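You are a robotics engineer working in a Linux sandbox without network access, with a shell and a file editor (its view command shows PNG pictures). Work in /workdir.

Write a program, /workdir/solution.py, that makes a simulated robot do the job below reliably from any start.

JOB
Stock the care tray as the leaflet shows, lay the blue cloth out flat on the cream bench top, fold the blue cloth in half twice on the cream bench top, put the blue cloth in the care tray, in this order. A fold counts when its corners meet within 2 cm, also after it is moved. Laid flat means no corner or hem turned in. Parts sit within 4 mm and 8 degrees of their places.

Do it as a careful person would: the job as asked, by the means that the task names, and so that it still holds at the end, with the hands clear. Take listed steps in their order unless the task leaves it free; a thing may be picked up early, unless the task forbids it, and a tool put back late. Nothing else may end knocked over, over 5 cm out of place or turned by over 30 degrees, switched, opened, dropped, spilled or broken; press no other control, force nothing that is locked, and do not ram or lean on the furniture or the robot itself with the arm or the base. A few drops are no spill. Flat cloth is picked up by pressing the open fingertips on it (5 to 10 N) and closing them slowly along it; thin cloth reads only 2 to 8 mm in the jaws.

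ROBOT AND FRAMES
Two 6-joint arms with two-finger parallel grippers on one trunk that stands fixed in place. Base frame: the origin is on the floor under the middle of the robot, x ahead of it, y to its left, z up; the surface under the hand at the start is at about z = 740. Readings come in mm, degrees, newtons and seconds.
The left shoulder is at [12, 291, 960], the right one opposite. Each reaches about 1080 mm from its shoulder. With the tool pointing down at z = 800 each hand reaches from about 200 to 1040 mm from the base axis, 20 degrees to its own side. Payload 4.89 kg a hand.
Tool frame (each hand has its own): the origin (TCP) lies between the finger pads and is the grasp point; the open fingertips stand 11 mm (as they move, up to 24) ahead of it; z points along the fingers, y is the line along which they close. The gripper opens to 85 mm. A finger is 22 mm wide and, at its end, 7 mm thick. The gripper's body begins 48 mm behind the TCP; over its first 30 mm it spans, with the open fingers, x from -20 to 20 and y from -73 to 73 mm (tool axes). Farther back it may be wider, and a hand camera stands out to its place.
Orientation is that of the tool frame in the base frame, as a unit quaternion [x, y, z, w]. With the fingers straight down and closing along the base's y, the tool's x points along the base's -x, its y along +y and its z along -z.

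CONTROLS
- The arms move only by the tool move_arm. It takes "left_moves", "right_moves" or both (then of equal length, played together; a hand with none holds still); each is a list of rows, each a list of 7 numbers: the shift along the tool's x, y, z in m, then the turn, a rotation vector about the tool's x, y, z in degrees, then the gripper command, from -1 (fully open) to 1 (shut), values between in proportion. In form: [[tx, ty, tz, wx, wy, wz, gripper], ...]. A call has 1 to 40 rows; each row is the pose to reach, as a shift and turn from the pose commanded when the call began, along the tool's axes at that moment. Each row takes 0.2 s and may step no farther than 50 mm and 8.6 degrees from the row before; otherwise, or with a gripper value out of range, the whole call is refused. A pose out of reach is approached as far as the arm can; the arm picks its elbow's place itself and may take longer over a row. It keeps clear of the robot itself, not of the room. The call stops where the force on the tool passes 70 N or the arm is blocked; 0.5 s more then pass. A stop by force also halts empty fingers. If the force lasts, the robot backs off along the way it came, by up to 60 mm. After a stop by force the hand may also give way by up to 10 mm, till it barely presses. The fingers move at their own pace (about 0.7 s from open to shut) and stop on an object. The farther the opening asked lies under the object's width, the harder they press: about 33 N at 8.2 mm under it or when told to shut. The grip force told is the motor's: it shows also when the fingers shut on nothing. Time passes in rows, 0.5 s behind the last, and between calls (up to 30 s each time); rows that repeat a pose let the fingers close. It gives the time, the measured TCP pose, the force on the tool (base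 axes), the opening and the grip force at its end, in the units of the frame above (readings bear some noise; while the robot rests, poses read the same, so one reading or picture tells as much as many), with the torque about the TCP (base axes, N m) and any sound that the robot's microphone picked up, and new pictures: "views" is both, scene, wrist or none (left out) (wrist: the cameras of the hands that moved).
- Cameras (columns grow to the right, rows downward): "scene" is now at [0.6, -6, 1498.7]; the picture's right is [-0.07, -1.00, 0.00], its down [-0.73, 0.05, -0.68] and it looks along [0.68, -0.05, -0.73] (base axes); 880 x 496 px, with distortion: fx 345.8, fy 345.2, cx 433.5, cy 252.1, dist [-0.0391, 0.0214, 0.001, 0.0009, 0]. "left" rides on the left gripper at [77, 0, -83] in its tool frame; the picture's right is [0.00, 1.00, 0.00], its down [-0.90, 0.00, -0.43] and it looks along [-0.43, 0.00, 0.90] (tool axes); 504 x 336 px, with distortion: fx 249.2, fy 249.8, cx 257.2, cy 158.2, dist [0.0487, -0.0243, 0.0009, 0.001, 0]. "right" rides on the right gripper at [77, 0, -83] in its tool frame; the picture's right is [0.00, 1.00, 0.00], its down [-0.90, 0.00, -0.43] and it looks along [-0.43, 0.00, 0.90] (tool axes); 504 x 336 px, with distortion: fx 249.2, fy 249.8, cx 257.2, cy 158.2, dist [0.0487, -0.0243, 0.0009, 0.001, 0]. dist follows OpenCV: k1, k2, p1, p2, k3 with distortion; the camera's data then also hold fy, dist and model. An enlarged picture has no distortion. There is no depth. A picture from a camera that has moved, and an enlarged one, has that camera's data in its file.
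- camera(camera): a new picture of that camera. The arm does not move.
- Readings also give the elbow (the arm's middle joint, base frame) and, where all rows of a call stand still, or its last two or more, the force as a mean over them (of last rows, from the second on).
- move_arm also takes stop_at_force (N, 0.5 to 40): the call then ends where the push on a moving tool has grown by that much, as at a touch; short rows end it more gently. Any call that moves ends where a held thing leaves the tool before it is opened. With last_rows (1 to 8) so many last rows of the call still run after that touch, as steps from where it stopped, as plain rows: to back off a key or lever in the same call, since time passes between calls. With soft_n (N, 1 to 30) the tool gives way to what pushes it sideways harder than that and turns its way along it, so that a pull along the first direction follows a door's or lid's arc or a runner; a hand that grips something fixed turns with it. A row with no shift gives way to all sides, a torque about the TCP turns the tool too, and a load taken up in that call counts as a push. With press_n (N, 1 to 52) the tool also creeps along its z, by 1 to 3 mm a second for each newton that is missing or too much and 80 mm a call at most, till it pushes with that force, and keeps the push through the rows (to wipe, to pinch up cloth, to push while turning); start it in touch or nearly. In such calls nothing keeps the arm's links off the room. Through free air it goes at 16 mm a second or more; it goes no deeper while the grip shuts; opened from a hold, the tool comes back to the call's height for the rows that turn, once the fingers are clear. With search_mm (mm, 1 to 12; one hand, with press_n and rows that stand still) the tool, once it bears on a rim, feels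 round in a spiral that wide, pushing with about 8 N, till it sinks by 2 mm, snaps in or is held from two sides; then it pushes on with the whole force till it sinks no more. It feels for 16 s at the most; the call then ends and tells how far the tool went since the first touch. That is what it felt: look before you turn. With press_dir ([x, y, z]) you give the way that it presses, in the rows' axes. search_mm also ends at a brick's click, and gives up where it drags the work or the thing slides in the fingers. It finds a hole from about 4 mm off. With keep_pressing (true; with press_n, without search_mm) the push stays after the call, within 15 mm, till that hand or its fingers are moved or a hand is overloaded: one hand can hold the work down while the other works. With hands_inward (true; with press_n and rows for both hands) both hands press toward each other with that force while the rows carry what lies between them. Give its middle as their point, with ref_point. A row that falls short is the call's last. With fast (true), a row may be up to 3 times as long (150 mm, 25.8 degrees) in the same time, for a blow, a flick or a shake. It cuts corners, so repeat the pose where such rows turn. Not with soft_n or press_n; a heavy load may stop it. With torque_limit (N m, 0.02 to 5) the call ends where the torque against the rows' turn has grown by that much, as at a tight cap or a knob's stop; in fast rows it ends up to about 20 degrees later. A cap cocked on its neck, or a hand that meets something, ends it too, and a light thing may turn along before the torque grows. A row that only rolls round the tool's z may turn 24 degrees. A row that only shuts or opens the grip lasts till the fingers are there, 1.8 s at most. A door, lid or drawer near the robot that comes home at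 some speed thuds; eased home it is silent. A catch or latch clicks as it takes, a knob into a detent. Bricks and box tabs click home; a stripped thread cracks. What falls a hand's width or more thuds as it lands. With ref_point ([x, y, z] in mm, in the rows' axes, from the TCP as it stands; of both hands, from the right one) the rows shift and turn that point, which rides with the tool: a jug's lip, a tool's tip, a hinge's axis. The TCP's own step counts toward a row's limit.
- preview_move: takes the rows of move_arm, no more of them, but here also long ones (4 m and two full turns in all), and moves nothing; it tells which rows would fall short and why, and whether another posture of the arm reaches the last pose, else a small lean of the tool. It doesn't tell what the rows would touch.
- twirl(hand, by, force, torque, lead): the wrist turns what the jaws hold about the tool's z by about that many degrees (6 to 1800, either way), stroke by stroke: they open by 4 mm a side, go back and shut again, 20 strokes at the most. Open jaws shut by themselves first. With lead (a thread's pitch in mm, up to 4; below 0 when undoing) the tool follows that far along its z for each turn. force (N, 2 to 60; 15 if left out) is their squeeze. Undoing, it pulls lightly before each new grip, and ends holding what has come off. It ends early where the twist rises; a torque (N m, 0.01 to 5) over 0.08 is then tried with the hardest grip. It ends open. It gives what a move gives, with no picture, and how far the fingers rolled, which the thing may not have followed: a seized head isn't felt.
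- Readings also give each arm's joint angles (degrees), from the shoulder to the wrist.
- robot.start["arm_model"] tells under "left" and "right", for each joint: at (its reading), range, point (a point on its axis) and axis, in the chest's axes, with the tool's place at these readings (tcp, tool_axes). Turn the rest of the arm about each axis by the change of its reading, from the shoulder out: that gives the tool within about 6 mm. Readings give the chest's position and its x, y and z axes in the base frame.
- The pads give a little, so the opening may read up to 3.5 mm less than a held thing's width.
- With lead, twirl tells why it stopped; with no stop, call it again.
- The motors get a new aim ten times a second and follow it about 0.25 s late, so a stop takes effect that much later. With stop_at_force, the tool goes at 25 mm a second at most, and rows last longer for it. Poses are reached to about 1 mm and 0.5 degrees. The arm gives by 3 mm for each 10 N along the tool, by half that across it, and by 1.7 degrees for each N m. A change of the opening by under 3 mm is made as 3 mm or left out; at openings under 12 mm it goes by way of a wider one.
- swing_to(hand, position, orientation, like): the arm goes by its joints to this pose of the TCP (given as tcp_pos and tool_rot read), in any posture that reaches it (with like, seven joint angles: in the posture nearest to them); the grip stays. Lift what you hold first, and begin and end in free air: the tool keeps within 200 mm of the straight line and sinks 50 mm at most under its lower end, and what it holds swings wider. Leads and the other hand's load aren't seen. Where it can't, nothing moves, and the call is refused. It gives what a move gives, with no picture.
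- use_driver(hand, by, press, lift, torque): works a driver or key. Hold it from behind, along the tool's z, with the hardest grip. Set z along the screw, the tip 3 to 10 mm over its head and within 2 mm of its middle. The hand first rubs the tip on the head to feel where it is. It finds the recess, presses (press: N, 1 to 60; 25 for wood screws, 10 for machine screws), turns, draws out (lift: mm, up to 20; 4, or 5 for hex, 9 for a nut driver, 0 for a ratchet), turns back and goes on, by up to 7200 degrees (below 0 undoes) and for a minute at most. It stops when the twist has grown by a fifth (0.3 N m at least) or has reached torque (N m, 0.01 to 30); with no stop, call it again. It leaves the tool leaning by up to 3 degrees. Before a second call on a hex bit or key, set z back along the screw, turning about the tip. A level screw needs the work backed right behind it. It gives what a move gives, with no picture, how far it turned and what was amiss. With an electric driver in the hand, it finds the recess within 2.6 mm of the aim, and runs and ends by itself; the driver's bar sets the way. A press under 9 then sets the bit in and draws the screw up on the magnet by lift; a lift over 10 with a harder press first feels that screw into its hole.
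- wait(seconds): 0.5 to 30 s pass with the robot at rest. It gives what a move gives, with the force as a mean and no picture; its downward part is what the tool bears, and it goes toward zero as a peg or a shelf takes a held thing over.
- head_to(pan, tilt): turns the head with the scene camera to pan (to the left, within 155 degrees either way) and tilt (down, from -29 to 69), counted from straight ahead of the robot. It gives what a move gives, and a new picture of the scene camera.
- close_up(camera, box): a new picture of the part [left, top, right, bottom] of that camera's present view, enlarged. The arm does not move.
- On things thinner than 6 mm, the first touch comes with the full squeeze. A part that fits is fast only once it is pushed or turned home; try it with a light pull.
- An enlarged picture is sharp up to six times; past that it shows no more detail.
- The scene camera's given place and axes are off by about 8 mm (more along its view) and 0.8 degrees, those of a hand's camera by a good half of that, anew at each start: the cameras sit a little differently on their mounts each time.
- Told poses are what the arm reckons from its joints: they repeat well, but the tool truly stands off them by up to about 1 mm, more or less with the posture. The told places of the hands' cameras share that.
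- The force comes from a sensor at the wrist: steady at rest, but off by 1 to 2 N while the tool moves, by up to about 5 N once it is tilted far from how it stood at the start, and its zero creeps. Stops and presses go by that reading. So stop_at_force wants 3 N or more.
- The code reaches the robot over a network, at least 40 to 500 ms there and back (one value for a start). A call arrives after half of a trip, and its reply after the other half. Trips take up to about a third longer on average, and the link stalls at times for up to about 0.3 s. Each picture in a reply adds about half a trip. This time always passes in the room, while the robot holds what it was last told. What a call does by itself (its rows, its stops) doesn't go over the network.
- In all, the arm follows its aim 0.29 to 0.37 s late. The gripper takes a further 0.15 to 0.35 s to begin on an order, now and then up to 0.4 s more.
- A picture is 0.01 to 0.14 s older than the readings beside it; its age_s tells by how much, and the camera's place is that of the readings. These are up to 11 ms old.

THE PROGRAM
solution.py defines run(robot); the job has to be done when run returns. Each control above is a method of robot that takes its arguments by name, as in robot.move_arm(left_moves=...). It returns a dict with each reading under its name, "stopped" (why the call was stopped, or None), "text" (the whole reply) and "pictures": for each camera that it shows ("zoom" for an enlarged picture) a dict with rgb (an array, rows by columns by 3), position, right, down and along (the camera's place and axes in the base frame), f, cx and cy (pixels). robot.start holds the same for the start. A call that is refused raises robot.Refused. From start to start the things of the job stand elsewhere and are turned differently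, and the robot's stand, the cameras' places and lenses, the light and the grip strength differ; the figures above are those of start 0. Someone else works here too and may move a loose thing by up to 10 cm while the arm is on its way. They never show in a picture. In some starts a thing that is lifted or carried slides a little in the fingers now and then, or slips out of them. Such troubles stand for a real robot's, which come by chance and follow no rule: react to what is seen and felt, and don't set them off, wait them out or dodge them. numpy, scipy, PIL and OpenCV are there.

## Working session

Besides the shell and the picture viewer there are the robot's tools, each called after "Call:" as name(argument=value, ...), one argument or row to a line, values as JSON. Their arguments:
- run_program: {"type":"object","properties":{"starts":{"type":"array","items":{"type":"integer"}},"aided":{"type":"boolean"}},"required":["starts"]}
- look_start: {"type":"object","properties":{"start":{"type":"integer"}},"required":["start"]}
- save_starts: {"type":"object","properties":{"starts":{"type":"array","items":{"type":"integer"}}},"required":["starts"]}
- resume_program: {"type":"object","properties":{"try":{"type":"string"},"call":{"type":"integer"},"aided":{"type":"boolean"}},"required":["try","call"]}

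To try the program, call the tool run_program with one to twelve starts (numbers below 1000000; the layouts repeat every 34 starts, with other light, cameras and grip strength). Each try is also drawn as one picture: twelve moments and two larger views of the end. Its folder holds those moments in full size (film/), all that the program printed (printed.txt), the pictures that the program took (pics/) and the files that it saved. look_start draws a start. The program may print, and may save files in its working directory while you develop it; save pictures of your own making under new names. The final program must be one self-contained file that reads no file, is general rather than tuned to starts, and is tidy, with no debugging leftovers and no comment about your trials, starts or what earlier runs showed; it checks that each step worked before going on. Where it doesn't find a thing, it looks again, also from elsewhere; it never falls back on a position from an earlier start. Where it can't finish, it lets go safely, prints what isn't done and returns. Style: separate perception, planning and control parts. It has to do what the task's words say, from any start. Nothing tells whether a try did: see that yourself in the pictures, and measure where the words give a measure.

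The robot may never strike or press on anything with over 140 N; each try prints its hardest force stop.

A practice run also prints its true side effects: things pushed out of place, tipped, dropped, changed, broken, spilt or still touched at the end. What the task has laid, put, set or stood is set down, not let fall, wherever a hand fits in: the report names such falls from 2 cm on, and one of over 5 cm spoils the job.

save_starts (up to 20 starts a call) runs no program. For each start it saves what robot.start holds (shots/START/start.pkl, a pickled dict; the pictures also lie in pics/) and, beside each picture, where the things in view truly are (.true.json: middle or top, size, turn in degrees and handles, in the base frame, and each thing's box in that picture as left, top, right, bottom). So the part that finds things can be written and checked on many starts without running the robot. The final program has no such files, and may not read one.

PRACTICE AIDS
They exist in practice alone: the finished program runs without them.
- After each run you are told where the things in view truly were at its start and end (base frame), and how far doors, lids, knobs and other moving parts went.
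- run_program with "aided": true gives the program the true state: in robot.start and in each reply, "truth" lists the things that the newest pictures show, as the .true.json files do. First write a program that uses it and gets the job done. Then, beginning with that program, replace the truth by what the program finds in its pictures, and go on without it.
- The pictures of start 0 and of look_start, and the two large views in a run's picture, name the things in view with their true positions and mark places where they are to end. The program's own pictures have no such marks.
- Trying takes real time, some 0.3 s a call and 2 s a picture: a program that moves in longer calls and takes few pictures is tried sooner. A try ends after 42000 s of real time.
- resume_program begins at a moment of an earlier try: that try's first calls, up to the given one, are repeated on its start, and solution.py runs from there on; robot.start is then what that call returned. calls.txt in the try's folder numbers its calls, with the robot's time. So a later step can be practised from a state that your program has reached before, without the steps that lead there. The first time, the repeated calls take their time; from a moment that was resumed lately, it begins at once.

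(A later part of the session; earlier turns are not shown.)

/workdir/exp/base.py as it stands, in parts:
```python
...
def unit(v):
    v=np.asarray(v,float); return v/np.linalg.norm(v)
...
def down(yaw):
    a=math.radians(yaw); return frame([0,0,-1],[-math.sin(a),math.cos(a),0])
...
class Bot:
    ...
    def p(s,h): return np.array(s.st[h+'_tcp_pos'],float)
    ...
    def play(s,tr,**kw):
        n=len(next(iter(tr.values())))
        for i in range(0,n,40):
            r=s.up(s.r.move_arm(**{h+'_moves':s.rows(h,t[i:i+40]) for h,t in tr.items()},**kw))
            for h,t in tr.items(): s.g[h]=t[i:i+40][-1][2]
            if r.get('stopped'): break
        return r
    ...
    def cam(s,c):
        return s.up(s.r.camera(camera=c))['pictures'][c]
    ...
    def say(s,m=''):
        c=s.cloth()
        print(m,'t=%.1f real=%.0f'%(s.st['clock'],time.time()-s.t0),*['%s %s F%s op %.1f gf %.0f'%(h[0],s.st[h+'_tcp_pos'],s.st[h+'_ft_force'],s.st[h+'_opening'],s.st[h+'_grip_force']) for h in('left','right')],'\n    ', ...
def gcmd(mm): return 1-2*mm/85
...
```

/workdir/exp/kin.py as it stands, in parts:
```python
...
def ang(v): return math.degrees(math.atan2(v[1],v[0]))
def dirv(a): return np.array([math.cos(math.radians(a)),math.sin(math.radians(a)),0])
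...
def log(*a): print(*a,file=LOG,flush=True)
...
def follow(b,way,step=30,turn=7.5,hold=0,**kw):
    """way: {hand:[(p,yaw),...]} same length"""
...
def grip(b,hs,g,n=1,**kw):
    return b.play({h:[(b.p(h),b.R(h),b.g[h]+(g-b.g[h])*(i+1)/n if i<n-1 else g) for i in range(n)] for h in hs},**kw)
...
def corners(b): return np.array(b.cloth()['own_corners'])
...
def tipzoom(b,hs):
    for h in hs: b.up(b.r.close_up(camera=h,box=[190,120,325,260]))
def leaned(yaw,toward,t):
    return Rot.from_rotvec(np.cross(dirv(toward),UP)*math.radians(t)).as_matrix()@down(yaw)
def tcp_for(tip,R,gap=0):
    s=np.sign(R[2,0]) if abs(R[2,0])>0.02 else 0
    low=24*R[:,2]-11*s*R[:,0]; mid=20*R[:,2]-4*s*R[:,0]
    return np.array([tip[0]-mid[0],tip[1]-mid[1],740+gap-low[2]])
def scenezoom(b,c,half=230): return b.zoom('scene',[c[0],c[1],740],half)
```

View /workdir/v/a.png

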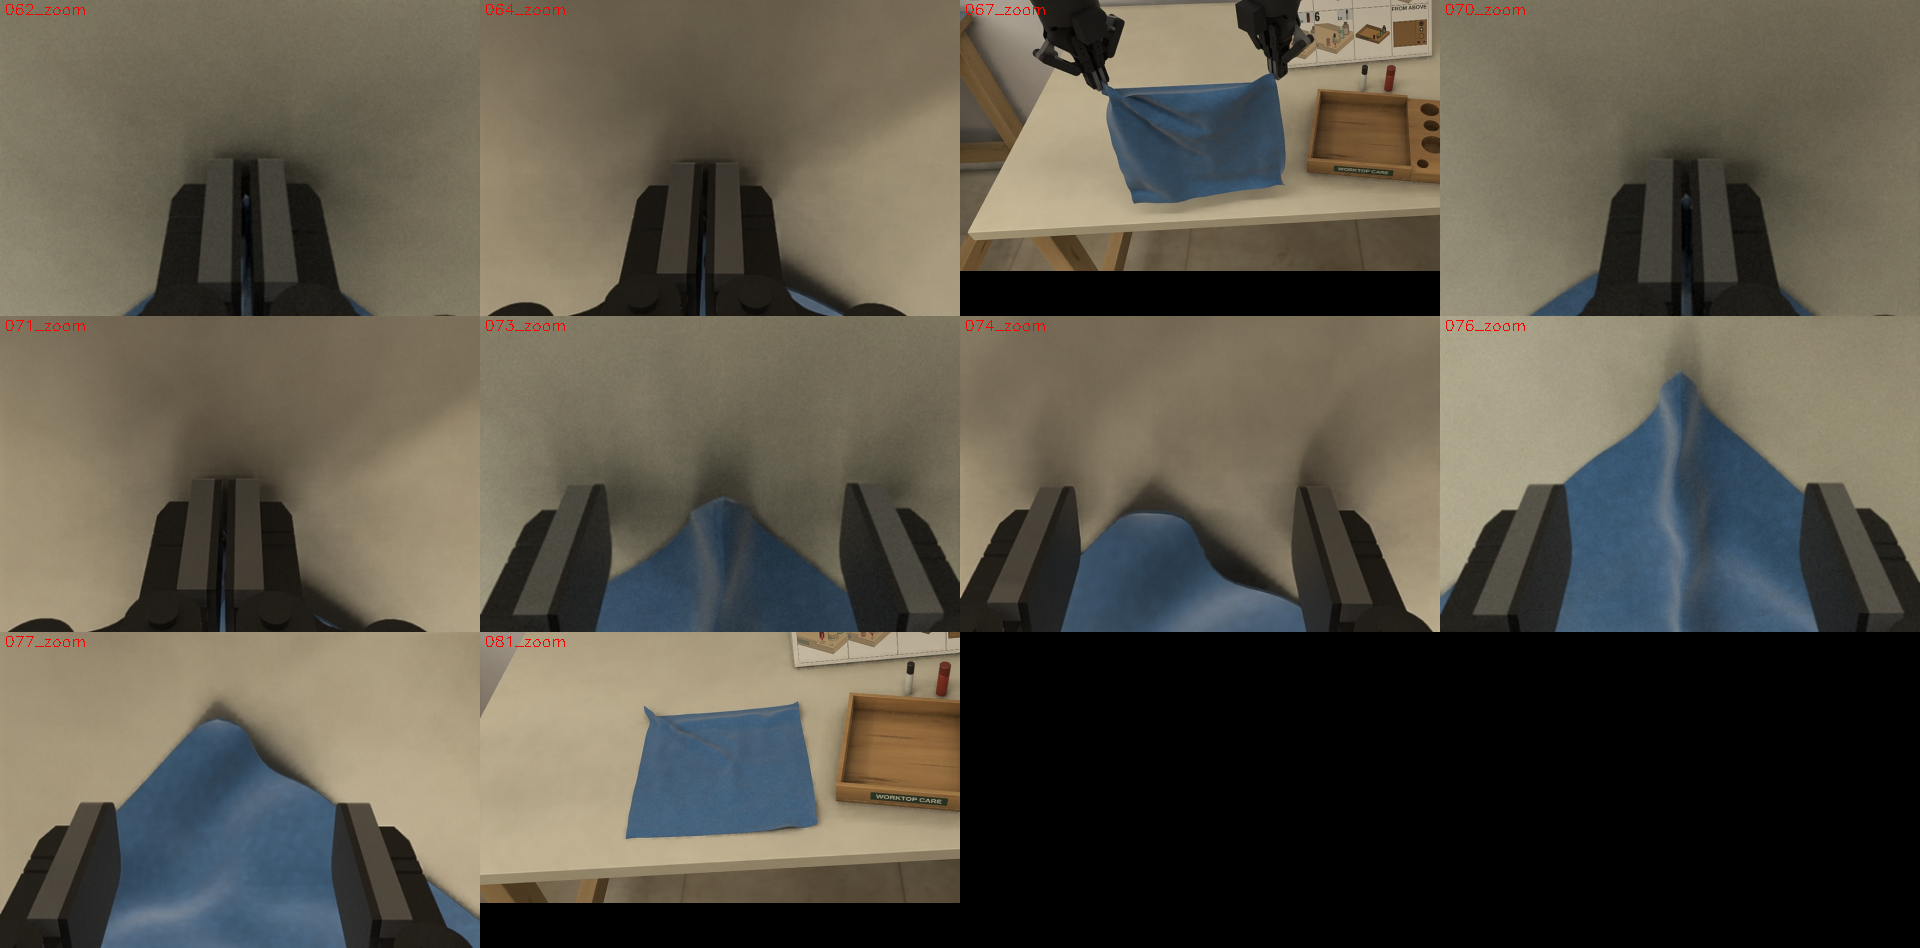

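```bash
cd /workdir && ls && cat exp/base.py && cat exp/kin.py
```

```text
exp
last.sh
mont.py
pics
runs
shots
solution.py
src
start0
tile.py
v
import numpy as np, cv2, pickle, time, math
from scipy.spatial.transform import Rotation as Rot, Slerp
def unit(v):
    v=np.asarray(v,float); return v/np.linalg.norm(v)
def frame(z,y):
    z=unit(z); y=np.asarray(y,float); y=unit(y-z*(y@z)); return np.column_stack([np.cross(y,z),y,z])
def down(yaw):
    a=math.radians(yaw); return frame([0,0,-1],[-math.sin(a),math.cos(a),0])
def proj(pic,P):
    d=np.atleast_2d(np.asarray(P,float))-pic['position']
    z=d@pic['along']; x=d@pic['right']/z; y=d@pic['down']/z
    if 'dist' in pic:
        k1,k2,p1,p2,k3=pic['dist']; r=x*x+y*y; s=1+k1*r+k2*r*r
        x,y=x*s+2*p1*x*y+p2*(r+2*x*x), y*s+p1*(r+2*y*y)+2*p2*x*y
    return np.column_stack([pic['f']*x+pic['cx'],pic.get('fy',pic['f'])*y+pic['cy']])
class Bot:
    def __init__(s,robot):
        s.r=robot; s.st=dict(robot.start); s.t0=time.time()
        s.g={h:(-1.0 if s.st[h+'_opening']>80 else (1.0 if s.st[h+'_grip_force']>5 else 1-2*s.st[h+'_opening']/85)) for h in('left','right')}
        s.pics={}
    def up(s,r):
        s.st.update({k:v for k,v in r.items() if k!='pictures'}); s.pics.update(r.get('pictures') or {})
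        if r.get('stopped'): print('  STOP',r['stopped'])
        return r
    def p(s,h): return np.array(s.st[h+'_tcp_pos'],float)
    def R(s,h): return Rot.from_quat(s.st[h+'_tool_rot']).as_matrix()
    def rows(s,h,poses):
        p0,R0=s.p(h),s.R(h)
        return [[*map(float,R0.T@(p-p0)/1000),*map(float,np.degrees(Rot.from_matrix(R0.T@R).as_rotvec())),float(g)] for p,R,g in poses]
    def play(s,tr,**kw):
        n=len(next(iter(tr.values())))
        for i in range(0,n,40):
            r=s.up(s.r.move_arm(**{h+'_moves':s.rows(h,t[i:i+40]) for h,t in tr.items()},**kw))
            for h,t in tr.items(): s.g[h]=t[i:i+40][-1][2]
            if r.get('stopped'): break
        return r
    def go(s,step=40,turn=7.5,hold=0,**kw):
        goals={h:kw.pop(h) for h in('left','right') if h in kw}
        n=1; G={}
        for h,g in goals.items():
            p,R,gr=(list(g)+[None,None])[:3]
            p=s.p(h) if p is None else np.asarray(p,float); R=s.R(h) if R is None else R; gr=s.g[h] if gr is None else gr
            rv=Rot.from_matrix(s.R(h).T@R).as_rotvec(); G[h]=(p,rv,gr)
            n=max(n,math.ceil(np.linalg.norm(p-s.p(h))/step),math.ceil(np.degrees(np.linalg.norm(rv))/turn))
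        tr={}
        for h,(p,rv,gr) in G.items():
            tr[h]=[(s.p(h)+(p-s.p(h))*t,s.R(h)@Rot.from_rotvec(rv*t).as_matrix(),gr) for t in list(np.arange(1,n+1)/n)+[1]*hold]
        r=s.play(tr,**kw)
        for h,(p,rv,gr) in G.items():
            e=np.linalg.norm(s.p(h)-p)
            if e>3 and not kw: print('  short',h,e.round(1),r['text'][:200])
        return r
    def close(s,h,g1=1.0,n=8,hold=2,**kw):
        g0=s.g[h]
        return s.play({h:[(s.p(h),s.R(h),g0+(g1-g0)*t) for t in list(np.arange(1,n+1)/n)+[1]*hold]},**kw)
    def cam(s,c):
        return s.up(s.r.camera(camera=c))['pictures'][c]
    def zoom(s,c,P,half):
        pic=s.cam(c); u,v=proj(pic,P)[0]; d=(np.asarray(P)-pic['position'])@pic['along']; k=half*pic['f']/d
        H,W=pic['rgb'].shape[:2]
        return s.up(s.r.close_up(camera=c,box=[int(max(0,u-k)),int(max(0,v-k)),int(min(W,u+k)),int(min(H,v+k))]))['pictures']['zoom']
    def cloth(s):
        for t in s.st.get('truth') or []:
            if t['name']=='blue cloth': return t
    def say(s,m=''):
        c=s.cloth()
        print(m,'t=%.1f real=%.0f'%(s.st['clock'],time.time()-s.t0),*['%s %s F%s op %.1f gf %.0f'%(h[0],s.st[h+'_tcp_pos'],s.st[h+'_ft_force'],s.st[h+'_opening'],s.st[h+'_grip_force']) for h in('left','right')],'\n    ',c and (c['own_corners'],c['lies_open'],c['top_z']))
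def gcmd(mm): return 1-2*mm/85
def tilted(yaw,tilt):
    return down(yaw)@Rot.from_euler('y',tilt,degrees=True).as_matrix()
def wrapyaw(y,lo=-100,per=180):
    return (y-lo)%per+lo
def pinch(b,h,p,yaw,w=45,z=765.5,tilt=0,n=6):
    R=tilted(yaw,tilt); tip=np.array([p[0],p[1],z-24]); q=tip-R[:,2]*24
    b.go(**{h:(q+[0,0,60],R,gcmd(w))})
    b.go(**{h:(q,R)},step=15)
    b.close(h,n=n,hold=2)
def topview(b,h,c,H=420):
    R=tilted(0,25.5)
    cam=np.array([c[0]+40,c[1],740+H]); b.go(**{h:(cam-R@[77,0,-83],R,-1)})
    return b.zoom(h,[c[0],c[1],740],190)
def path(b,h,pts,step=25,R=None,hold=0,**kw):
    P=np.vstack([b.p(h)]+[np.asarray(p,float) for p in pts]); s=np.r_[0,np.cumsum(np.linalg.norm(np.diff(P,axis=0),axis=1))]
    n=max(1,math.ceil(s[-1]/step)); t=np.arange(1,n+1)/n*s[-1]; t=np.r_[t,[s[-1]]*hold]
    Q=np.column_stack([np.interp(t,s,P[:,i]) for i in range(3)])
    return b.play({h:[(q,b.R(h),b.g[h]) for q in Q]},**kw)
UP=np.array([0,0,1.0])
BASE={'left':np.array([60,420,960.]),'right':np.array([60,-420,960.])}
SIDE={'left':-1.0,'right':1.0}
def arm_points(h,p,R):
    W=np.asarray(p,float)-242*R[:,2]; d=W-BASE[h]; rho=math.hypot(d[0],d[1])
    a=math.atan2(d[1],d[0])-math.asin(SIDE[h]*134/max(rho,135))
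    r=np.array([math.cos(a),math.sin(a),0]); n=np.array([-r[1],r[0],0])
    a5=unit(np.cross(R[:,2],n)); W2=W-100*a5; e=W2-BASE[h]
    return 817-math.hypot(e@r,e[2]),r,n,a5,W,W2
def margin(h,p,R): return arm_points(h,p,R)[0]
def lean(h,p,yaw,need=25,free=True,top=60):
    R0=down(yaw); r=unit((np.asarray(p)-BASE[h])*[1,1,0])
    ax=np.cross(r,UP)
    if not free: ax=R0[:,1]*np.sign(R0[:,1]@ax)
    for t in range(0,top+1,2):
        R=Rot.from_rotvec(ax*math.radians(t)).as_matrix()@R0
        if margin(h,p,R)>need: break
    return R
def yaw_of(R): return math.degrees(math.atan2(-R[0,1],R[1,1]))
def ang(v): return math.degrees(math.atan2(v[1],v[0]))
def dirv(a): return np.array([math.cos(math.radians(a)),math.sin(math.radians(a)),0])
LOG=open('log.txt','w')
def log(*a): print(*a,file=LOG,flush=True)
import builtins
def print(*a,**k): builtins.print(*a,**{'file':LOG,'flush':True})
def follow(b,way,step=30,turn=7.5,hold=0,**kw):
    """way: {hand:[(p,yaw),...]} same length"""
    hs=list(way); cur={h:(b.p(h),b.R(h)) for h in hs}; tr={h:[] for h in hs}
    for i in range(len(way[hs[0]])):
        nxt={h:(np.asarray(way[h][i][0],float),lean(h,way[h][i][0],way[h][i][1]) if np.ndim(way[h][i][1])==0 else way[h][i][1]) for h in hs}
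        rv={h:Rot.from_matrix(cur[h][1].T@nxt[h][1]).as_rotvec() for h in hs}
        n=max(1,*[math.ceil(max(np.linalg.norm(nxt[h][0]-cur[h][0])/step,np.degrees(np.linalg.norm(rv[h]))/turn)) for h in hs])
        for h in hs:
            for t in np.arange(1,n+1)/n:
                tr[h].append((cur[h][0]+(nxt[h][0]-cur[h][0])*t,cur[h][1]@Rot.from_rotvec(rv[h]*t).as_matrix(),b.g[h]))
        cur=nxt
    for h in hs: tr[h]+=[tr[h][-1]]*hold
    r=b.play(tr,**kw)
    for h in hs:
        e=np.linalg.norm(b.p(h)-cur[h][0])
        if e>4: log('   short',h,round(e,1))
    return r
def grip(b,hs,g,n=1,**kw):
    return b.play({h:[(b.p(h),b.R(h),b.g[h]+(g-b.g[h])*(i+1)/n if i<n-1 else g) for i in range(n)] for h in hs},**kw)
def pinch_pose(h,p,yaw):
    R=lean(h,[p[0],p[1],765],yaw,free=False,top=34,need=20)
    s=np.sign(R[2,0]) if abs(R[2,0])>0.02 else 0
    low=24*R[:,2]-11*s*R[:,0]
    mid=20*R[:,2]-4*s*R[:,0]
    return np.array([p[0]-mid[0],p[1]-mid[1],740-low[2]]),R
def pinch2(b,pts,w=45,force=6,n=3):
    P={h:pinch_pose(h,p,yaw) for h,(p,yaw) in pts.items()}
    for h in P: b.g[h]=gcmd(w)
    follow(b,{h:[(P[h][0]+[0,0,60],P[h][1])] for h in P},step=45)
    follow(b,{h:[(P[h][0]+[0,0,1],P[h][1])] for h in P},step=20)
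    b.play({h:[(b.p(h),b.R(h),g) for g in [b.g[h]]*3+[b.g[h]+(1-b.g[h])*(i+1)/n for i in range(n-1)]+[1.0,1.0,1.0]] for h in P},press_n=force)
def look(b,h,c,H=470,half=260):
    c=np.array([c[0],c[1],740.]); az=ang(c-BASE[h])
    for t in range(-10,50,2):
        R=down(az)@Rot.from_euler('y',-t,degrees=True).as_matrix()
        ax=R@np.array([-0.43,0,0.9]); sight=R@unit([-0.29,0,0.957])
        p=c-sight*H-R@[77,0,-83]
        if margin(h,p,R)>20: break
    b.g[h]=-1; follow(b,{h:[(p,R)]},step=45)
    return b.zoom(h,c,half)
def corners(b): return np.array(b.cloth()['own_corners'])
def lay2(b,endR,ridge,D,hang,yR,yL,top=14,z=772):
    u=dirv(ridge); back=dirv(ridge-90); endR=np.array([endR[0],endR[1],0.])
    way={'right':[],'left':[]}
    for s,hh in [(hang+55,hang+top+24),(hang+20,hang+14),(hang*0.6,hang*0.53+24),(40,z-740+12),(0,z-740)]:
        way['right'].append((endR+back*s+UP*(740+hh),yR+ridge)); way['left'].append((endR+u*D+back*s+UP*(740+hh),yL+ridge))
    return way
def pinch3(b,pts,w=45,force=6,n=1):
    P={h:pinch_pose(h,p,yaw) for h,(p,yaw) in pts.items()}
    for h in P: b.g[h]=gcmd(w)
    follow(b,{h:[(P[h][0]+[0,0,50],P[h][1])] for h in P},step=45)
    follow(b,{h:[(P[h][0]+[0,0,-1],P[h][1])] for h in P},step=20); b.say('down')
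    b.play({h:[(b.p(h),b.R(h),g) for g in [b.g[h]]*2+[b.g[h]+(1-b.g[h])*(i+1)/n for i in range(n-1)]+[1.0]] for h in P},press_n=force)
def tipzoom(b,hs):
    for h in hs: b.up(b.r.close_up(camera=h,box=[190,120,325,260]))
def leaned(yaw,toward,t):
    return Rot.from_rotvec(np.cross(dirv(toward),UP)*math.radians(t)).as_matrix()@down(yaw)
def tcp_for(tip,R,gap=0):
    s=np.sign(R[2,0]) if abs(R[2,0])>0.02 else 0
    low=24*R[:,2]-11*s*R[:,0]; mid=20*R[:,2]-4*s*R[:,0]
    return np.array([tip[0]-mid[0],tip[1]-mid[1],740+gap-low[2]])
def scenezoom(b,c,half=230): return b.zoom('scene',[c[0],c[1],740],half)
```

```bash
cd /workdir && cat exp/e5.py && cat last.sh && cat tile.py && cat mont.py && ls runs
```

```text
def run(robot):
    b=Bot(robot); b.cam('scene'); b.say()
    C=corners(b); cl,cr=C[0],C[1]
    rid=ang(cl-cr); inR=rid+45; inL=rid+135
    oL,oR=15,10
    pinch3(b,{'left':(cl+dirv(inL)*oL,inL-360),'right':(cr+dirv(inR)*oR,inR)},w=50); b.say('pinched')
    tipzoom(b,['left','right'])
    D=np.linalg.norm((cl+dirv(inL)*oL-cr-dirv(inR)*oR)[:2])+1
    rid=92
    u=dirv(rid); back=dirv(rid+90); endR=np.array([860,15,0.])
    def pose(s,hh): return {'right':(endR+back*s+UP*(740+hh),rid+45),'left':(endR+u*D+back*s+UP*(740+hh),rid+135-360)}
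    def seq(ps,**k): follow(b,{h:[p[h] for p in ps] for h in('left','right')},**k)
    seq([pose(60,120),pose(200,300),pose(280,330)],step=35,hold=4); b.say('hang')
    b.zoom('scene',(b.p('left')+b.p('right'))/2-[0,0,140],230)
    C=corners(b); Lh=b.p('left')[2]-C[2:,2].mean(); log('Lh',Lh)
    seq([pose(345,Lh+10),pose(270,Lh-30),pose(30,45),pose(0,26)],step=22); b.say('laid')
    tipzoom(b,['left','right'])
    grip(b,['left','right'],gcmd(50)); tipzoom(b,['left','right'])
    b.go(left=(b.p('left')+[0,0,60],),right=(b.p('right')+[0,0,60],)); tipzoom(b,['left','right'])
    follow(b,{'right':[([650,-300,950],135)],'left':[([620,560,950],-135)]},step=48)
    scenezoom(b,b.cloth()['centre']); b.say('released')
#!/bin/bash
# usage: last.sh nzooms cols width
cd /workdir; D=$(ls -d runs/* | tail -1); date; echo $D; sed -E 's/\.0([],])/\1/g; s/ real=[0-9]+//' $D/log.txt | cut -c1-200; ./tile.py v/a.png $2 $3 $(ls $D/pics/*_zoom.png | tail -$1)
#!/usr/bin/env python3
import sys, cv2, numpy as np, os
def tile(files,out,cols=2,w=880,label=True):
    ims=[]
    for f in files:
        im=cv2.imread(f) if isinstance(f,str) else f
        im=cv2.resize(im,(w,int(im.shape[0]*w/im.shape[1])),interpolation=cv2.INTER_AREA if w<im.shape[1] else cv2.INTER_CUBIC)
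        if label and isinstance(f,str): cv2.putText(im,os.path.basename(f)[:-4],(4,14),0,0.5,(0,0,255),1)
        ims.append(im)
    h=max(i.shape[0] for i in ims)
    ims=[np.vstack([i,np.zeros((h-i.shape[0],w,3),np.uint8)]) for i in ims]
    while len(ims)%cols: ims.append(np.zeros((h,w,3),np.uint8))
    cv2.imwrite(out,np.vstack([np.hstack(ims[r:r+cols]) for r in range(0,len(ims),cols)]))
if __name__=='__main__':
    tile(sys.argv[4:],sys.argv[1],int(sys.argv[2]),int(sys.argv[3]))
import pickle, numpy as np, cv2, json, sys
def load(i): return pickle.load(open(f'shots/{i}/start.pkl','rb'))
if __name__=='__main__':
    for g in range(0,34,9):
        ims=[]
        for i in range(g,g+9):
            if i<34:
                im=load(i)['pictures']['scene']['rgb'][60:400,130:790,::-1].copy()
                cv2.putText(im,str(i),(5,25),0,0.8,(0,0,255),2)
            else: im=np.zeros((340,660,3),np.uint8)
            ims.append(im)
        cv2.imwrite(f'v/m{g}.png',np.vstack([np.hstack(ims[r*3:r*3+3]) for r in range(3)]))
003_start0
004_start0
005_start0
005_start1
005_start2
005_start4
005_start6
005_start9
006_start0
006_start1
006_start12
006_start14
006_start26
006_start6
007_start12
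008_start12
```

View /workdir/start0/pics/000_scene.png

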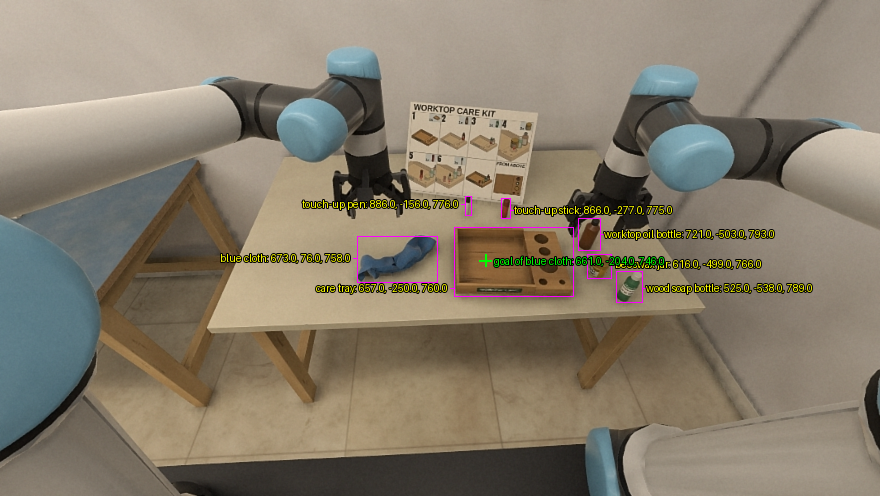

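```bash
cd /workdir && cat runs/008_start12/log.txt | cut -c1-220; ls runs/008_start12/pics | tail -20; tail -5 runs/008_start12/calls.txt; cat shots/12/pics/000_scene.true.json | head -c 3500
```

```text
 t=85.8 real=1 l [755.5, 163.4, 1111.0] F[0.3, 0.2, 0.2] op 84.9 gf 0 r [449.5, -299.7, 1000.4] F[-0.2, 0.0, 0.8] op 40.5 gf 0 
     ([[797.0, 328.0, 741.0], [843.0, 43.0, 749.0], [616.0, 6.0, 750.0], [571.0, 266.0, 752.0]], 0.85, 760.0)
down t=92.7 real=6 l [788.7, 316.3, 763.1] F[0.4, 0.2, 0.5] op 49.9 gf 0 r [837.1, 46.4, 763.0] F[-0.2, -0.4, 0.5] op 50.4 gf 0 
     ([[797.0, 328.0, 741.0], [843.0, 43.0, 749.0], [616.0, 6.0, 750.0], [571.0, 266.0, 752.0]], 0.85, 760.0)
pinched t=96.1 real=19 l [789.2, 314.7, 765.0] F[-0.1, -2.6, 8.2] op 2.1 gf 32 r [837.7, 47.0, 764.6] F[-0.8, 2.3, 4.9] op 1.6 gf 32 
     ([[797.0, 326.0, 761.0], [838.0, 47.0, 747.0], [613.0, 4.0, 750.0], [586.0, 270.0, 752.0]], 0.77, 762.0)
   short left 4.0
hang t=101.4 real=45 l [571.3, 274.7, 1066.8] F[0.3, -0.3, 0.3] op 2.1 gf 32 r [579.7, 7.3, 1066.8] F[0.3, 1.1, -0.3] op 1.6 gf 32 
     ([[580.0, 285.0, 1063.0], [580.0, 8.0, 1049.0], [533.0, 5.0, 807.0], [525.0, 275.0, 801.0]], 0.15, 1063.0)
Lh 263.29999999999995
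laid t=107.9 real=75 l [850.8, 286.6, 766.7] F[-0.1, -1.2, 0.6] op 2.1 gf 32 r [859.8, 15.8, 765.6] F[-0.2, 1.5, 0.3] op 1.6 gf 32 
     ([[860.0, 296.0, 763.0], [860.0, 17.0, 748.0], [589.0, -9.0, 744.0], [579.0, 283.0, 741.0]], 0.87, 763.0)
released t=116.3 real=91 l [620.7, 561.8, 950.0] F[0.6, 0.0, 0.0] op 49.7 gf 0 r [649.4, -300.8, 950.5] F[-0.5, 0.2, 0.0] op 49.7 gf 0 
     ([[861.0, 298.0, 761.0], [869.0, 19.0, 749.0], [589.0, -9.0, 744.0], [579.0, 283.0, 741.0]], 0.92, 761.0)
066_scene.json
066_scene.png
067_zoom.json
067_zoom.png
070_zoom.json
070_zoom.png
071_zoom.json
071_zoom.png
073_zoom.json
073_zoom.png
074_zoom.json
074_zoom.png
076_zoom.json
076_zoom.png
077_zoom.json
077_zoom.png
080_scene.json
080_scene.png
081_zoom.json
081_zoom.png
59 112.9 s close_up
60 113.3 s close_up
61 116.3 s move_arm
62 116.6 s camera
63 117.0 s close_up
{"time_s": 0.0, "things": [{"name": "care tray", "centre": [716.0, -210.0, 760.0], "size": [310.0, 224.0, 40.0], "yaw": -100.0, "tilt": 0, "foot_top_z": [740.0, 780.0], "box": [430, 231, 543, 300]}, {"name": "worktop oil bottle", "centre": [566.0, -492.0, 793.0], "size": [40.0, 40.0, 106.0], "yaw": 49.0, "tilt": 0, "foot_top_z": [740.0, 846.0], "box": [586, 274, 611, 307]}, {"name": "wood soap bottle", "centre": [714.0, -458.0, 789.0], "size": [32.0, 32.0, 98.0], "yaw": -42.0, "tilt": 0, "foot_top_z": [740.0, 838.0], "box": [558, 238, 576, 267]}, {"name": "beeswax jar", "centre": [818.0, -490.0, 766.0], "size": [48.0, 48.0, 52.0], "yaw": 66.0, "tilt": 0, "foot_top_z": [740.0, 792.0], "box": [555, 225, 575, 246]}, {"name": "touch-up stick", "centre": [884.0, -255.0, 775.0], "size": [21.0, 21.0, 70.0], "yaw": 49.0, "tilt": 0, "foot_top_z": [740.0, 810.0], "box": [487, 213, 495, 232]}, {"name": "touch-up pen", "centre": [889.0,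 -192.0, 776.0], "size": [14.0, 14.0, 72.0], "yaw": -90.0, "tilt": 0, "foot_top_z": [740.0, 812.0], "box": [469, 213, 475, 231]}, {"name": "blue cloth", "centre": [691.0, 133.0, 760.0], "corners": [[640.0, 230.0, 745.0], [680.0, 64.0, 747.0], [811.0, 82.0, 741.0], [640.0, 230.0, 745.0]], "top_z": 799.0, "own_corners": [[640.0, 230.0, 745.0], [685.0, 139.0, 741.0], [811.0, 82.0, 741.0], [640.0, 160.0, 781.0]], "lies_open": 0.19, "box": [336, 249, 395, 294]}, {"name": "cream bench top", "top": [930.0, -50.0, 740.0], "size": [1280.0, 780.0], "yaw": -90.0}, {"name": "care tray", "top": [724.0, -165.0, 746.0], "size": [198.0, 204.0], "yaw": -100.0}]}
```

View /workdir/runs/008_start12/pics/081_zoom.png

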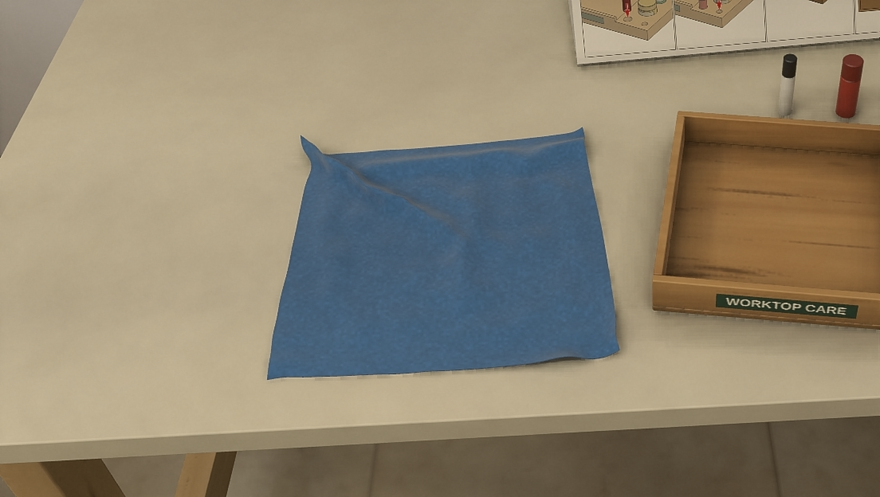

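```bash
cd /workdir && cat exp/e4.py; echo ------; cat exp/e3.py | head -60
```

```text
def run(robot):
    b=Bot(robot); b.cam('scene'); b.say()
    C=corners(b); cl,cr=C[0],C[1]
    rid=ang(cl-cr); inR=rid+45; inL=rid+135
    o=15
    pinch3(b,{'left':(cl+dirv(inL)*o,inL-180),'right':(cr+dirv(inR)*o,inR-180)},w=50); b.say('pinched')
    tipzoom(b,['left','right'])
    D=np.linalg.norm((cl+dirv(inL)*o-cr-dirv(inR)*o)[:2])+3
    u=dirv(rid); back=dirv(rid-90); endR=np.array([600,0,0.])
    def pose(s,hh,yr,yl): return {'right':(endR+back*s+UP*(740+hh),rid+yr),'left':(endR+u*D+back*s+UP*(740+hh),rid+yl)}
    def seq(ps,**k): follow(b,{h:[p[h] for p in ps] for h in('left','right')},**k)
    seq([pose(250,80,-135,-45),pose(260,250,-160,-20),pose(300,345,-180,0)],step=30,hold=4); b.say('hang')
    b.zoom('scene',(b.p('left')+b.p('right'))/2-[0,0,140],230)
    seq([pose(340,335,-180,0),pose(305,305,-185,5),pose(160,165,-205,25),pose(35,45,-225,45),pose(0,28,-225,45)],step=25); b.say('laid')
    tipzoom(b,['left','right'])
    grip(b,['left','right'],gcmd(30)); tipzoom(b,['left','right'])
    b.go(left=(b.p('left')+[0,0,60],),right=(b.p('right')+[0,0,60],)); tipzoom(b,['left','right'])
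    b.go(right=([450,-300,950],down(0)),left=([520,560,950],down(0)),step=45)
    scenezoom(b,b.cloth()['centre']); b.say('released')
------
L=300
def run(robot):
    b=Bot(robot); b.say()
    T=[t for t in b.st['truth'] if t['name']=='care tray'][0]
    bench=[t for t in b.st['truth'] if t['name']=='cream bench top'][0]['top']
    front=bench[0]-390; tl=T['centre'][1]+165
    cl=b.cloth(); C=corners(b); c=C[0]; d=unit((np.array(cl['centre'])-c)*[1,1,0])
    b.go(right=([400,-400,1000],))
    pinch2(b,{'left':(c+d*20,wrapyaw(ang(d),-90))},w=50); b.say('pinched')
    tip=np.array([front+70,tl+90,0])
    follow(b,{'left':[(b.p('left')+[0,0,150],yaw_of(b.R('left'))),(tip+[0,0,1200],0)]},step=40,hold=4); b.say('hang')
    b.zoom('scene',tip+[0,0,980],260)
    C=corners(b); k=int(np.argmin(C[:,2])); hang=b.p('left')[2]-C[k,2]; off=(C[k]-b.p('left'))*[1,1,0]
    log('lowest',k,hang)
    u=dirv(50); s=tip-off-u*30
    follow(b,{'left':[(s+[0,0,740+hang+10],0),(s+u*40+[0,0,740+hang-15],0),(s+u*230+[0,0,740+hang-170],0)]},step=25,hold=1); b.say('trail')
    C=corners(b); A=C[k]
    look(b,'right',A,H=250,half=110)
    d=unit((b.p('left')-A)*[1,1,0]); yr=wrapyaw(ang(d),-45)
    pinch2(b,{'right':(A+d*20,yr)},w=50); b.say('pinched A')
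    b.zoom('right',A,60)
    D=hang-24-20-15
    way=lay2(b,[front+60,tl+60],100,D,260,yr-50,-50)
    first={h:[way[h][0]] for h in way}
    follow(b,{'right':[(b.p('right')+[0,0,120],yr)],'left':[(b.p('left')+[0,0,10],0)]},step=35)
    follow(b,first,step=35,hold=3); b.say('ridge')
    b.zoom('scene',(b.p('left')+b.p('right'))/2-[0,0,120],260)
    follow(b,{h:way[h][1:] for h in way},step=25); b.say('laid')
    grip(b,['left'],gcmd(40)); b.go(left=(b.p('left')+[0,0,80],))
    look(b,'left',[front+210,tl+230]); b.say('released')
    C=corners(b); a=b.p('right')
    cand=[(k+1)%4,(k+3)%4]; j=max(cand,key=lambda i:(C[i]-a)@dirv(10))
    Dp=C[j]; e=unit((a-Dp)*[1,1,0]); e2=unit((C[(k+2)%4]-Dp)*[1,1,0]); sgn=np.sign(np.cross(e,e2)[2]); d=dirv(ang(e)+45*sgn)
    yl=wrapyaw(ang(d),-120); rid0=ang(-e)
    pinch2(b,{'left':(Dp+d*20,yl)},w=50); b.say('pinched D')
    b.zoom('left',Dp,60)
    D=L-34
    way=lay2(b,[front+60,tl+60],100,D,285,yr-50,wrapyaw(yl-rid0+100,-90)-100)
    follow(b,{h:[(b.p(h)+[0,0,200],yaw_of(b.R(h)))] for h in way},step=35)
    follow(b,{h:[way[h][0]] for h in way},step=35,hold=3); b.say('ridge')
    b.zoom('scene',(b.p('left')+b.p('right'))/2-[0,0,140],260)
    follow(b,{h:way[h][1:] for h in way},step=25); b.say('laid')
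    grip(b,['left','right'],gcmd(40)); b.go(left=(b.p('left')+[0,0,80],),right=(b.p('right')+[0,0,80],))
    b.go(right=([450,-300,1000],down(0)))
    look(b,'left',[front+210,tl+210]); b.say('released')
```

```bash
cd /workdir && cat >> exp/kin.py <<'EOF'
def pinchR(b,P,w=40,force=6):
    for h in P: b.g[h]=gcmd(w)
    follow(b,{h:[(P[h][0]+[0,0,50],P[h][1])] for h in P},step=45)
    follow(b,{h:[(P[h][0]+[0,0,-1],P[h][1])] for h in P},step=20)
    b.play({h:[(b.p(h),b.R(h),g) for g in [b.g[h]]*2+[1.0]] for h in P},press_n=force)
def near(y,c): return (y-c+180)%360-180+c
def pairposes(pr,pl,t=0,gap=0):
    a=ang(np.asarray(pl)-np.asarray(pr)); out={}
    for h,p,y in(('right',pr,a),('left',pl,a+180)):
        R=leaned(y,y,t); out[h]=(tcp_for(p,R,gap),R)
    return out
def pairpath(b,end,ridge,D,back,pts,t=0,step=22,**k):
    way={'left':[],'right':[]}
    for s,hh in pts:
        c=np.array([end[0],end[1],0.])+dirv(back)*s
        P=pairposes(c-dirv(ridge)*D/2,c+dirv(ridge)*D/2,t,hh)
        for h in way: way[h].append(P[h])
    return follow(b,way,step=step,**k)
def release(b,hs,w=40,up=70):
    grip(b,hs,gcmd(w)); follow(b,{h:[(b.p(h)+[0,0,up],b.R(h))] for h in hs})
def gaps(b):
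    C=corners(b); return [round(float(np.linalg.norm(C[i]-C[j])),0) for i in range(4) for j in range(i)]
def park(b): follow(b,{'right':[([600,-330,1000],90)],'left':[([600,560,1000],-90)]},step=48)
EOF
cat > exp/e6.py <<'EOF'
def run(robot):
    b=Bot(robot); b.cam('scene'); b.say()
    C=corners(b); cen=C.mean(0); d=unit((cen-C[0])*[1,1,0]); p=C[0]+d*35; y=ang(d)
    R=down(y); b.g['left']=gcmd(24)
    follow(b,{'left':[(tcp_for(p,R,60),R)]},step=45); follow(b,{'left':[(tcp_for(p,R,0),R)]},step=20); tipzoom(b,['left'])
    b.play({'left':[(b.p('left'),b.R('left'),g) for g in [gcmd(24)]*3+[gcmd(55)]]},press_n=7); b.say('spread'); tipzoom(b,['left'])
    follow(b,{'left':[(b.p('left')+[0,0,60],R)]}); tipzoom(b,['left'])
    park(b); scenezoom(b,cen); b.say('ironed')
    C=corners(b); mr=(C[1]+C[2])/2; ml=(C[0]+C[3])/2; u=unit((ml-mr)*[1,1,0])
    pr,pl=mr+u*15,ml-u*15; D=np.linalg.norm((pl-pr)[:2])+1
    pinchR(b,pairposes(pr,pl),w=36); b.say('pinch1'); tipzoom(b,['left','right'])
    c=(pr+pl)/2; rid=ang(u)
    pairpath(b,c,rid,D,rid-90,[(0,60),(0,165)],step=25,hold=3); scenezoom(b,c); b.say('hang1')
    pairpath(b,[620,160],90,D,0,[(200,150),(150,110),(30,25),(0,4)]); b.say('laid1')
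    release(b,['left','right'],36); park(b); scenezoom(b,[700,160]); b.say('fold1'); log(gaps(b))
EOF
cat exp/base.py exp/kin.py exp/e6.py > solution.py
```

```text
(no output)
```

Call:
resume_program(
  try="008_start12",
  call=63,
  aided=true,
)

```text
start 12: the program ran to its end; ended at 156 s after 25 calls; force stops 0; side effects: none; picture: runs/009_start12/film.png
truly, at the start (base frame, mm): care tray middle [716.0, -210.0, 760.0], turned -100.0 degrees; worktop oil bottle middle [566.0, -492.0, 793.0], turned 49.0 degrees; wood soap bottle middle [714.0, -458.0, 789.0], turned -42.0 degrees; beeswax jar middle [818.0, -490.0, 766.0], turned 66.0 degrees; touch-up stick middle [884.0, -255.0, 775.0], turned 49.0 degrees; touch-up pen middle [889.0, -192.0, 776.0], turned -90.0 degrees; blue cloth middle [691.0, 133.0, 760.0], its own corners [[640.0, 230.0, 745.0], [685.0, 139.0, 741.0], [811.0, 82.0, 741.0], [640.0, 160.0, 781.0]], 19% lying open; cream bench top top [930.0, -50.0, 740.0], turned -90.0 degrees; care tray top [724.0, -165.0, 746.0], turned -100.0 degrees
truly, at the end (base frame, mm): care tray middle [716.0, -210.0, 760.0], turned -100.0 degrees; worktop oil bottle middle [566.0, -492.0, 793.0], turned 49.0 degrees; wood soap bottle middle [714.0, -458.0, 789.0], turned -42.0 degrees; beeswax jar middle [818.0, -490.0, 766.0], turned 66.0 degrees; touch-up stick middle [884.0, -255.0, 775.0], turned 49.0 degrees; touch-up pen middle [889.0, -192.0, 776.0], turned -90.0 degrees; blue cloth middle [683.0, 157.0, 742.0], its own corners [[752.0, 309.0, 747.0], [752.0, 17.0, 753.0], [744.0, 7.0, 745.0], [749.0, 298.0, 743.0]], 50% lying open; cream bench top top [930.0, -50.0, 740.0], turned -90.0 degrees; care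 tray top [724.0, -165.0, 746.0], turned -100.0 degrees
```

```bash
cd /workdir && ./last.sh 8 3 520
```

```text
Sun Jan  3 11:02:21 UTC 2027
runs/009_start12
 t=117.0 l [621, 561.5, 949.5] F[0.5, -0.1, 0.3] op 49.7 gf 0 r [649.7, -300.8, 949.8] F[-0.5, 0.2, -0.7] op 49.7 gf 0 
     ([[861, 298, 761], [869, 19, 749], [589, -9, 744], [579, 283, 741]], 0.92, 761.0)
spread t=125.6 l [837.8, 273.4, 761.3] F[-0.8, 0, 3.8] op 55.2 gf 0 r [649.9, -300.5, 949.8] F[-0.2, 0.1, 0.4] op 49.7 gf 0 
     ([[864, 299, 748], [870, 17, 749], [589, -9, 744], [577, 281, 741]], 0.96, 749.0)
ironed t=131.4 l [601, 560.9, 1000.1] F[0.2, 0.3, 0] op 54.7 gf 0 r [600.6, -329.4, 1000.5] F[-0.7, -0.8, -0.1] op 49.7 gf 0 
     ([[863, 300, 748], [870, 17, 749], [589, -9, 744], [577, 281, 741]], 0.96, 749.0)
pinch1 t=139.7 l [720.8, 275.8, 765.4] F[1.5, -0.1, 4.8] op 2.1 gf 32 r [729.6, 19.1, 765.5] F[-0.8, -0.6, 6.3] op 2.1 gf 32 
     ([[849, 304, 745], [858, 13, 750], [605, -9, 744], [591, 282, 741]], 0.88, 760.0)
hang1 t=143.6 l [721.2, 275.9, 926.6] F[0.5, -0.1, 0.2] op 2.1 gf 32 r [729.2, 18.6, 926.5] F[-0.7, 0.2, -0.4] op 2.1 gf 31 
     ([[726, 296, 769], [733, 4, 773], [714, -1, 775], [719, 285, 769]], 0.1, 916.0)
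laid1 t=148.7 l [620.1, 288.5, 768.4] F[0.7, 0.6, 0.1] op 2.1 gf 32 r [620.4, 31.4, 768.3] F[-0.3, -0.3, 0.7] op 2.1 gf 31 
     ([[751, 309, 746], [750, 18, 754], [744, 7, 746], [749, 298, 742]], 0.49, 758.0)
fold1 t=154.7 l [600.1, 559.5, 1000.1] F[0.7, 0, 0.4] op 36.1 gf 0 r [599.4, -330, 999.4] F[0.3, 0, 0.2] op 36.1 gf 0 
     ([[752, 309, 747], [752, 17, 753], [744, 7, 745], [749, 298, 743]], 0.5, 754.0)
[292, 302, 15, 12, 281, 291]
```

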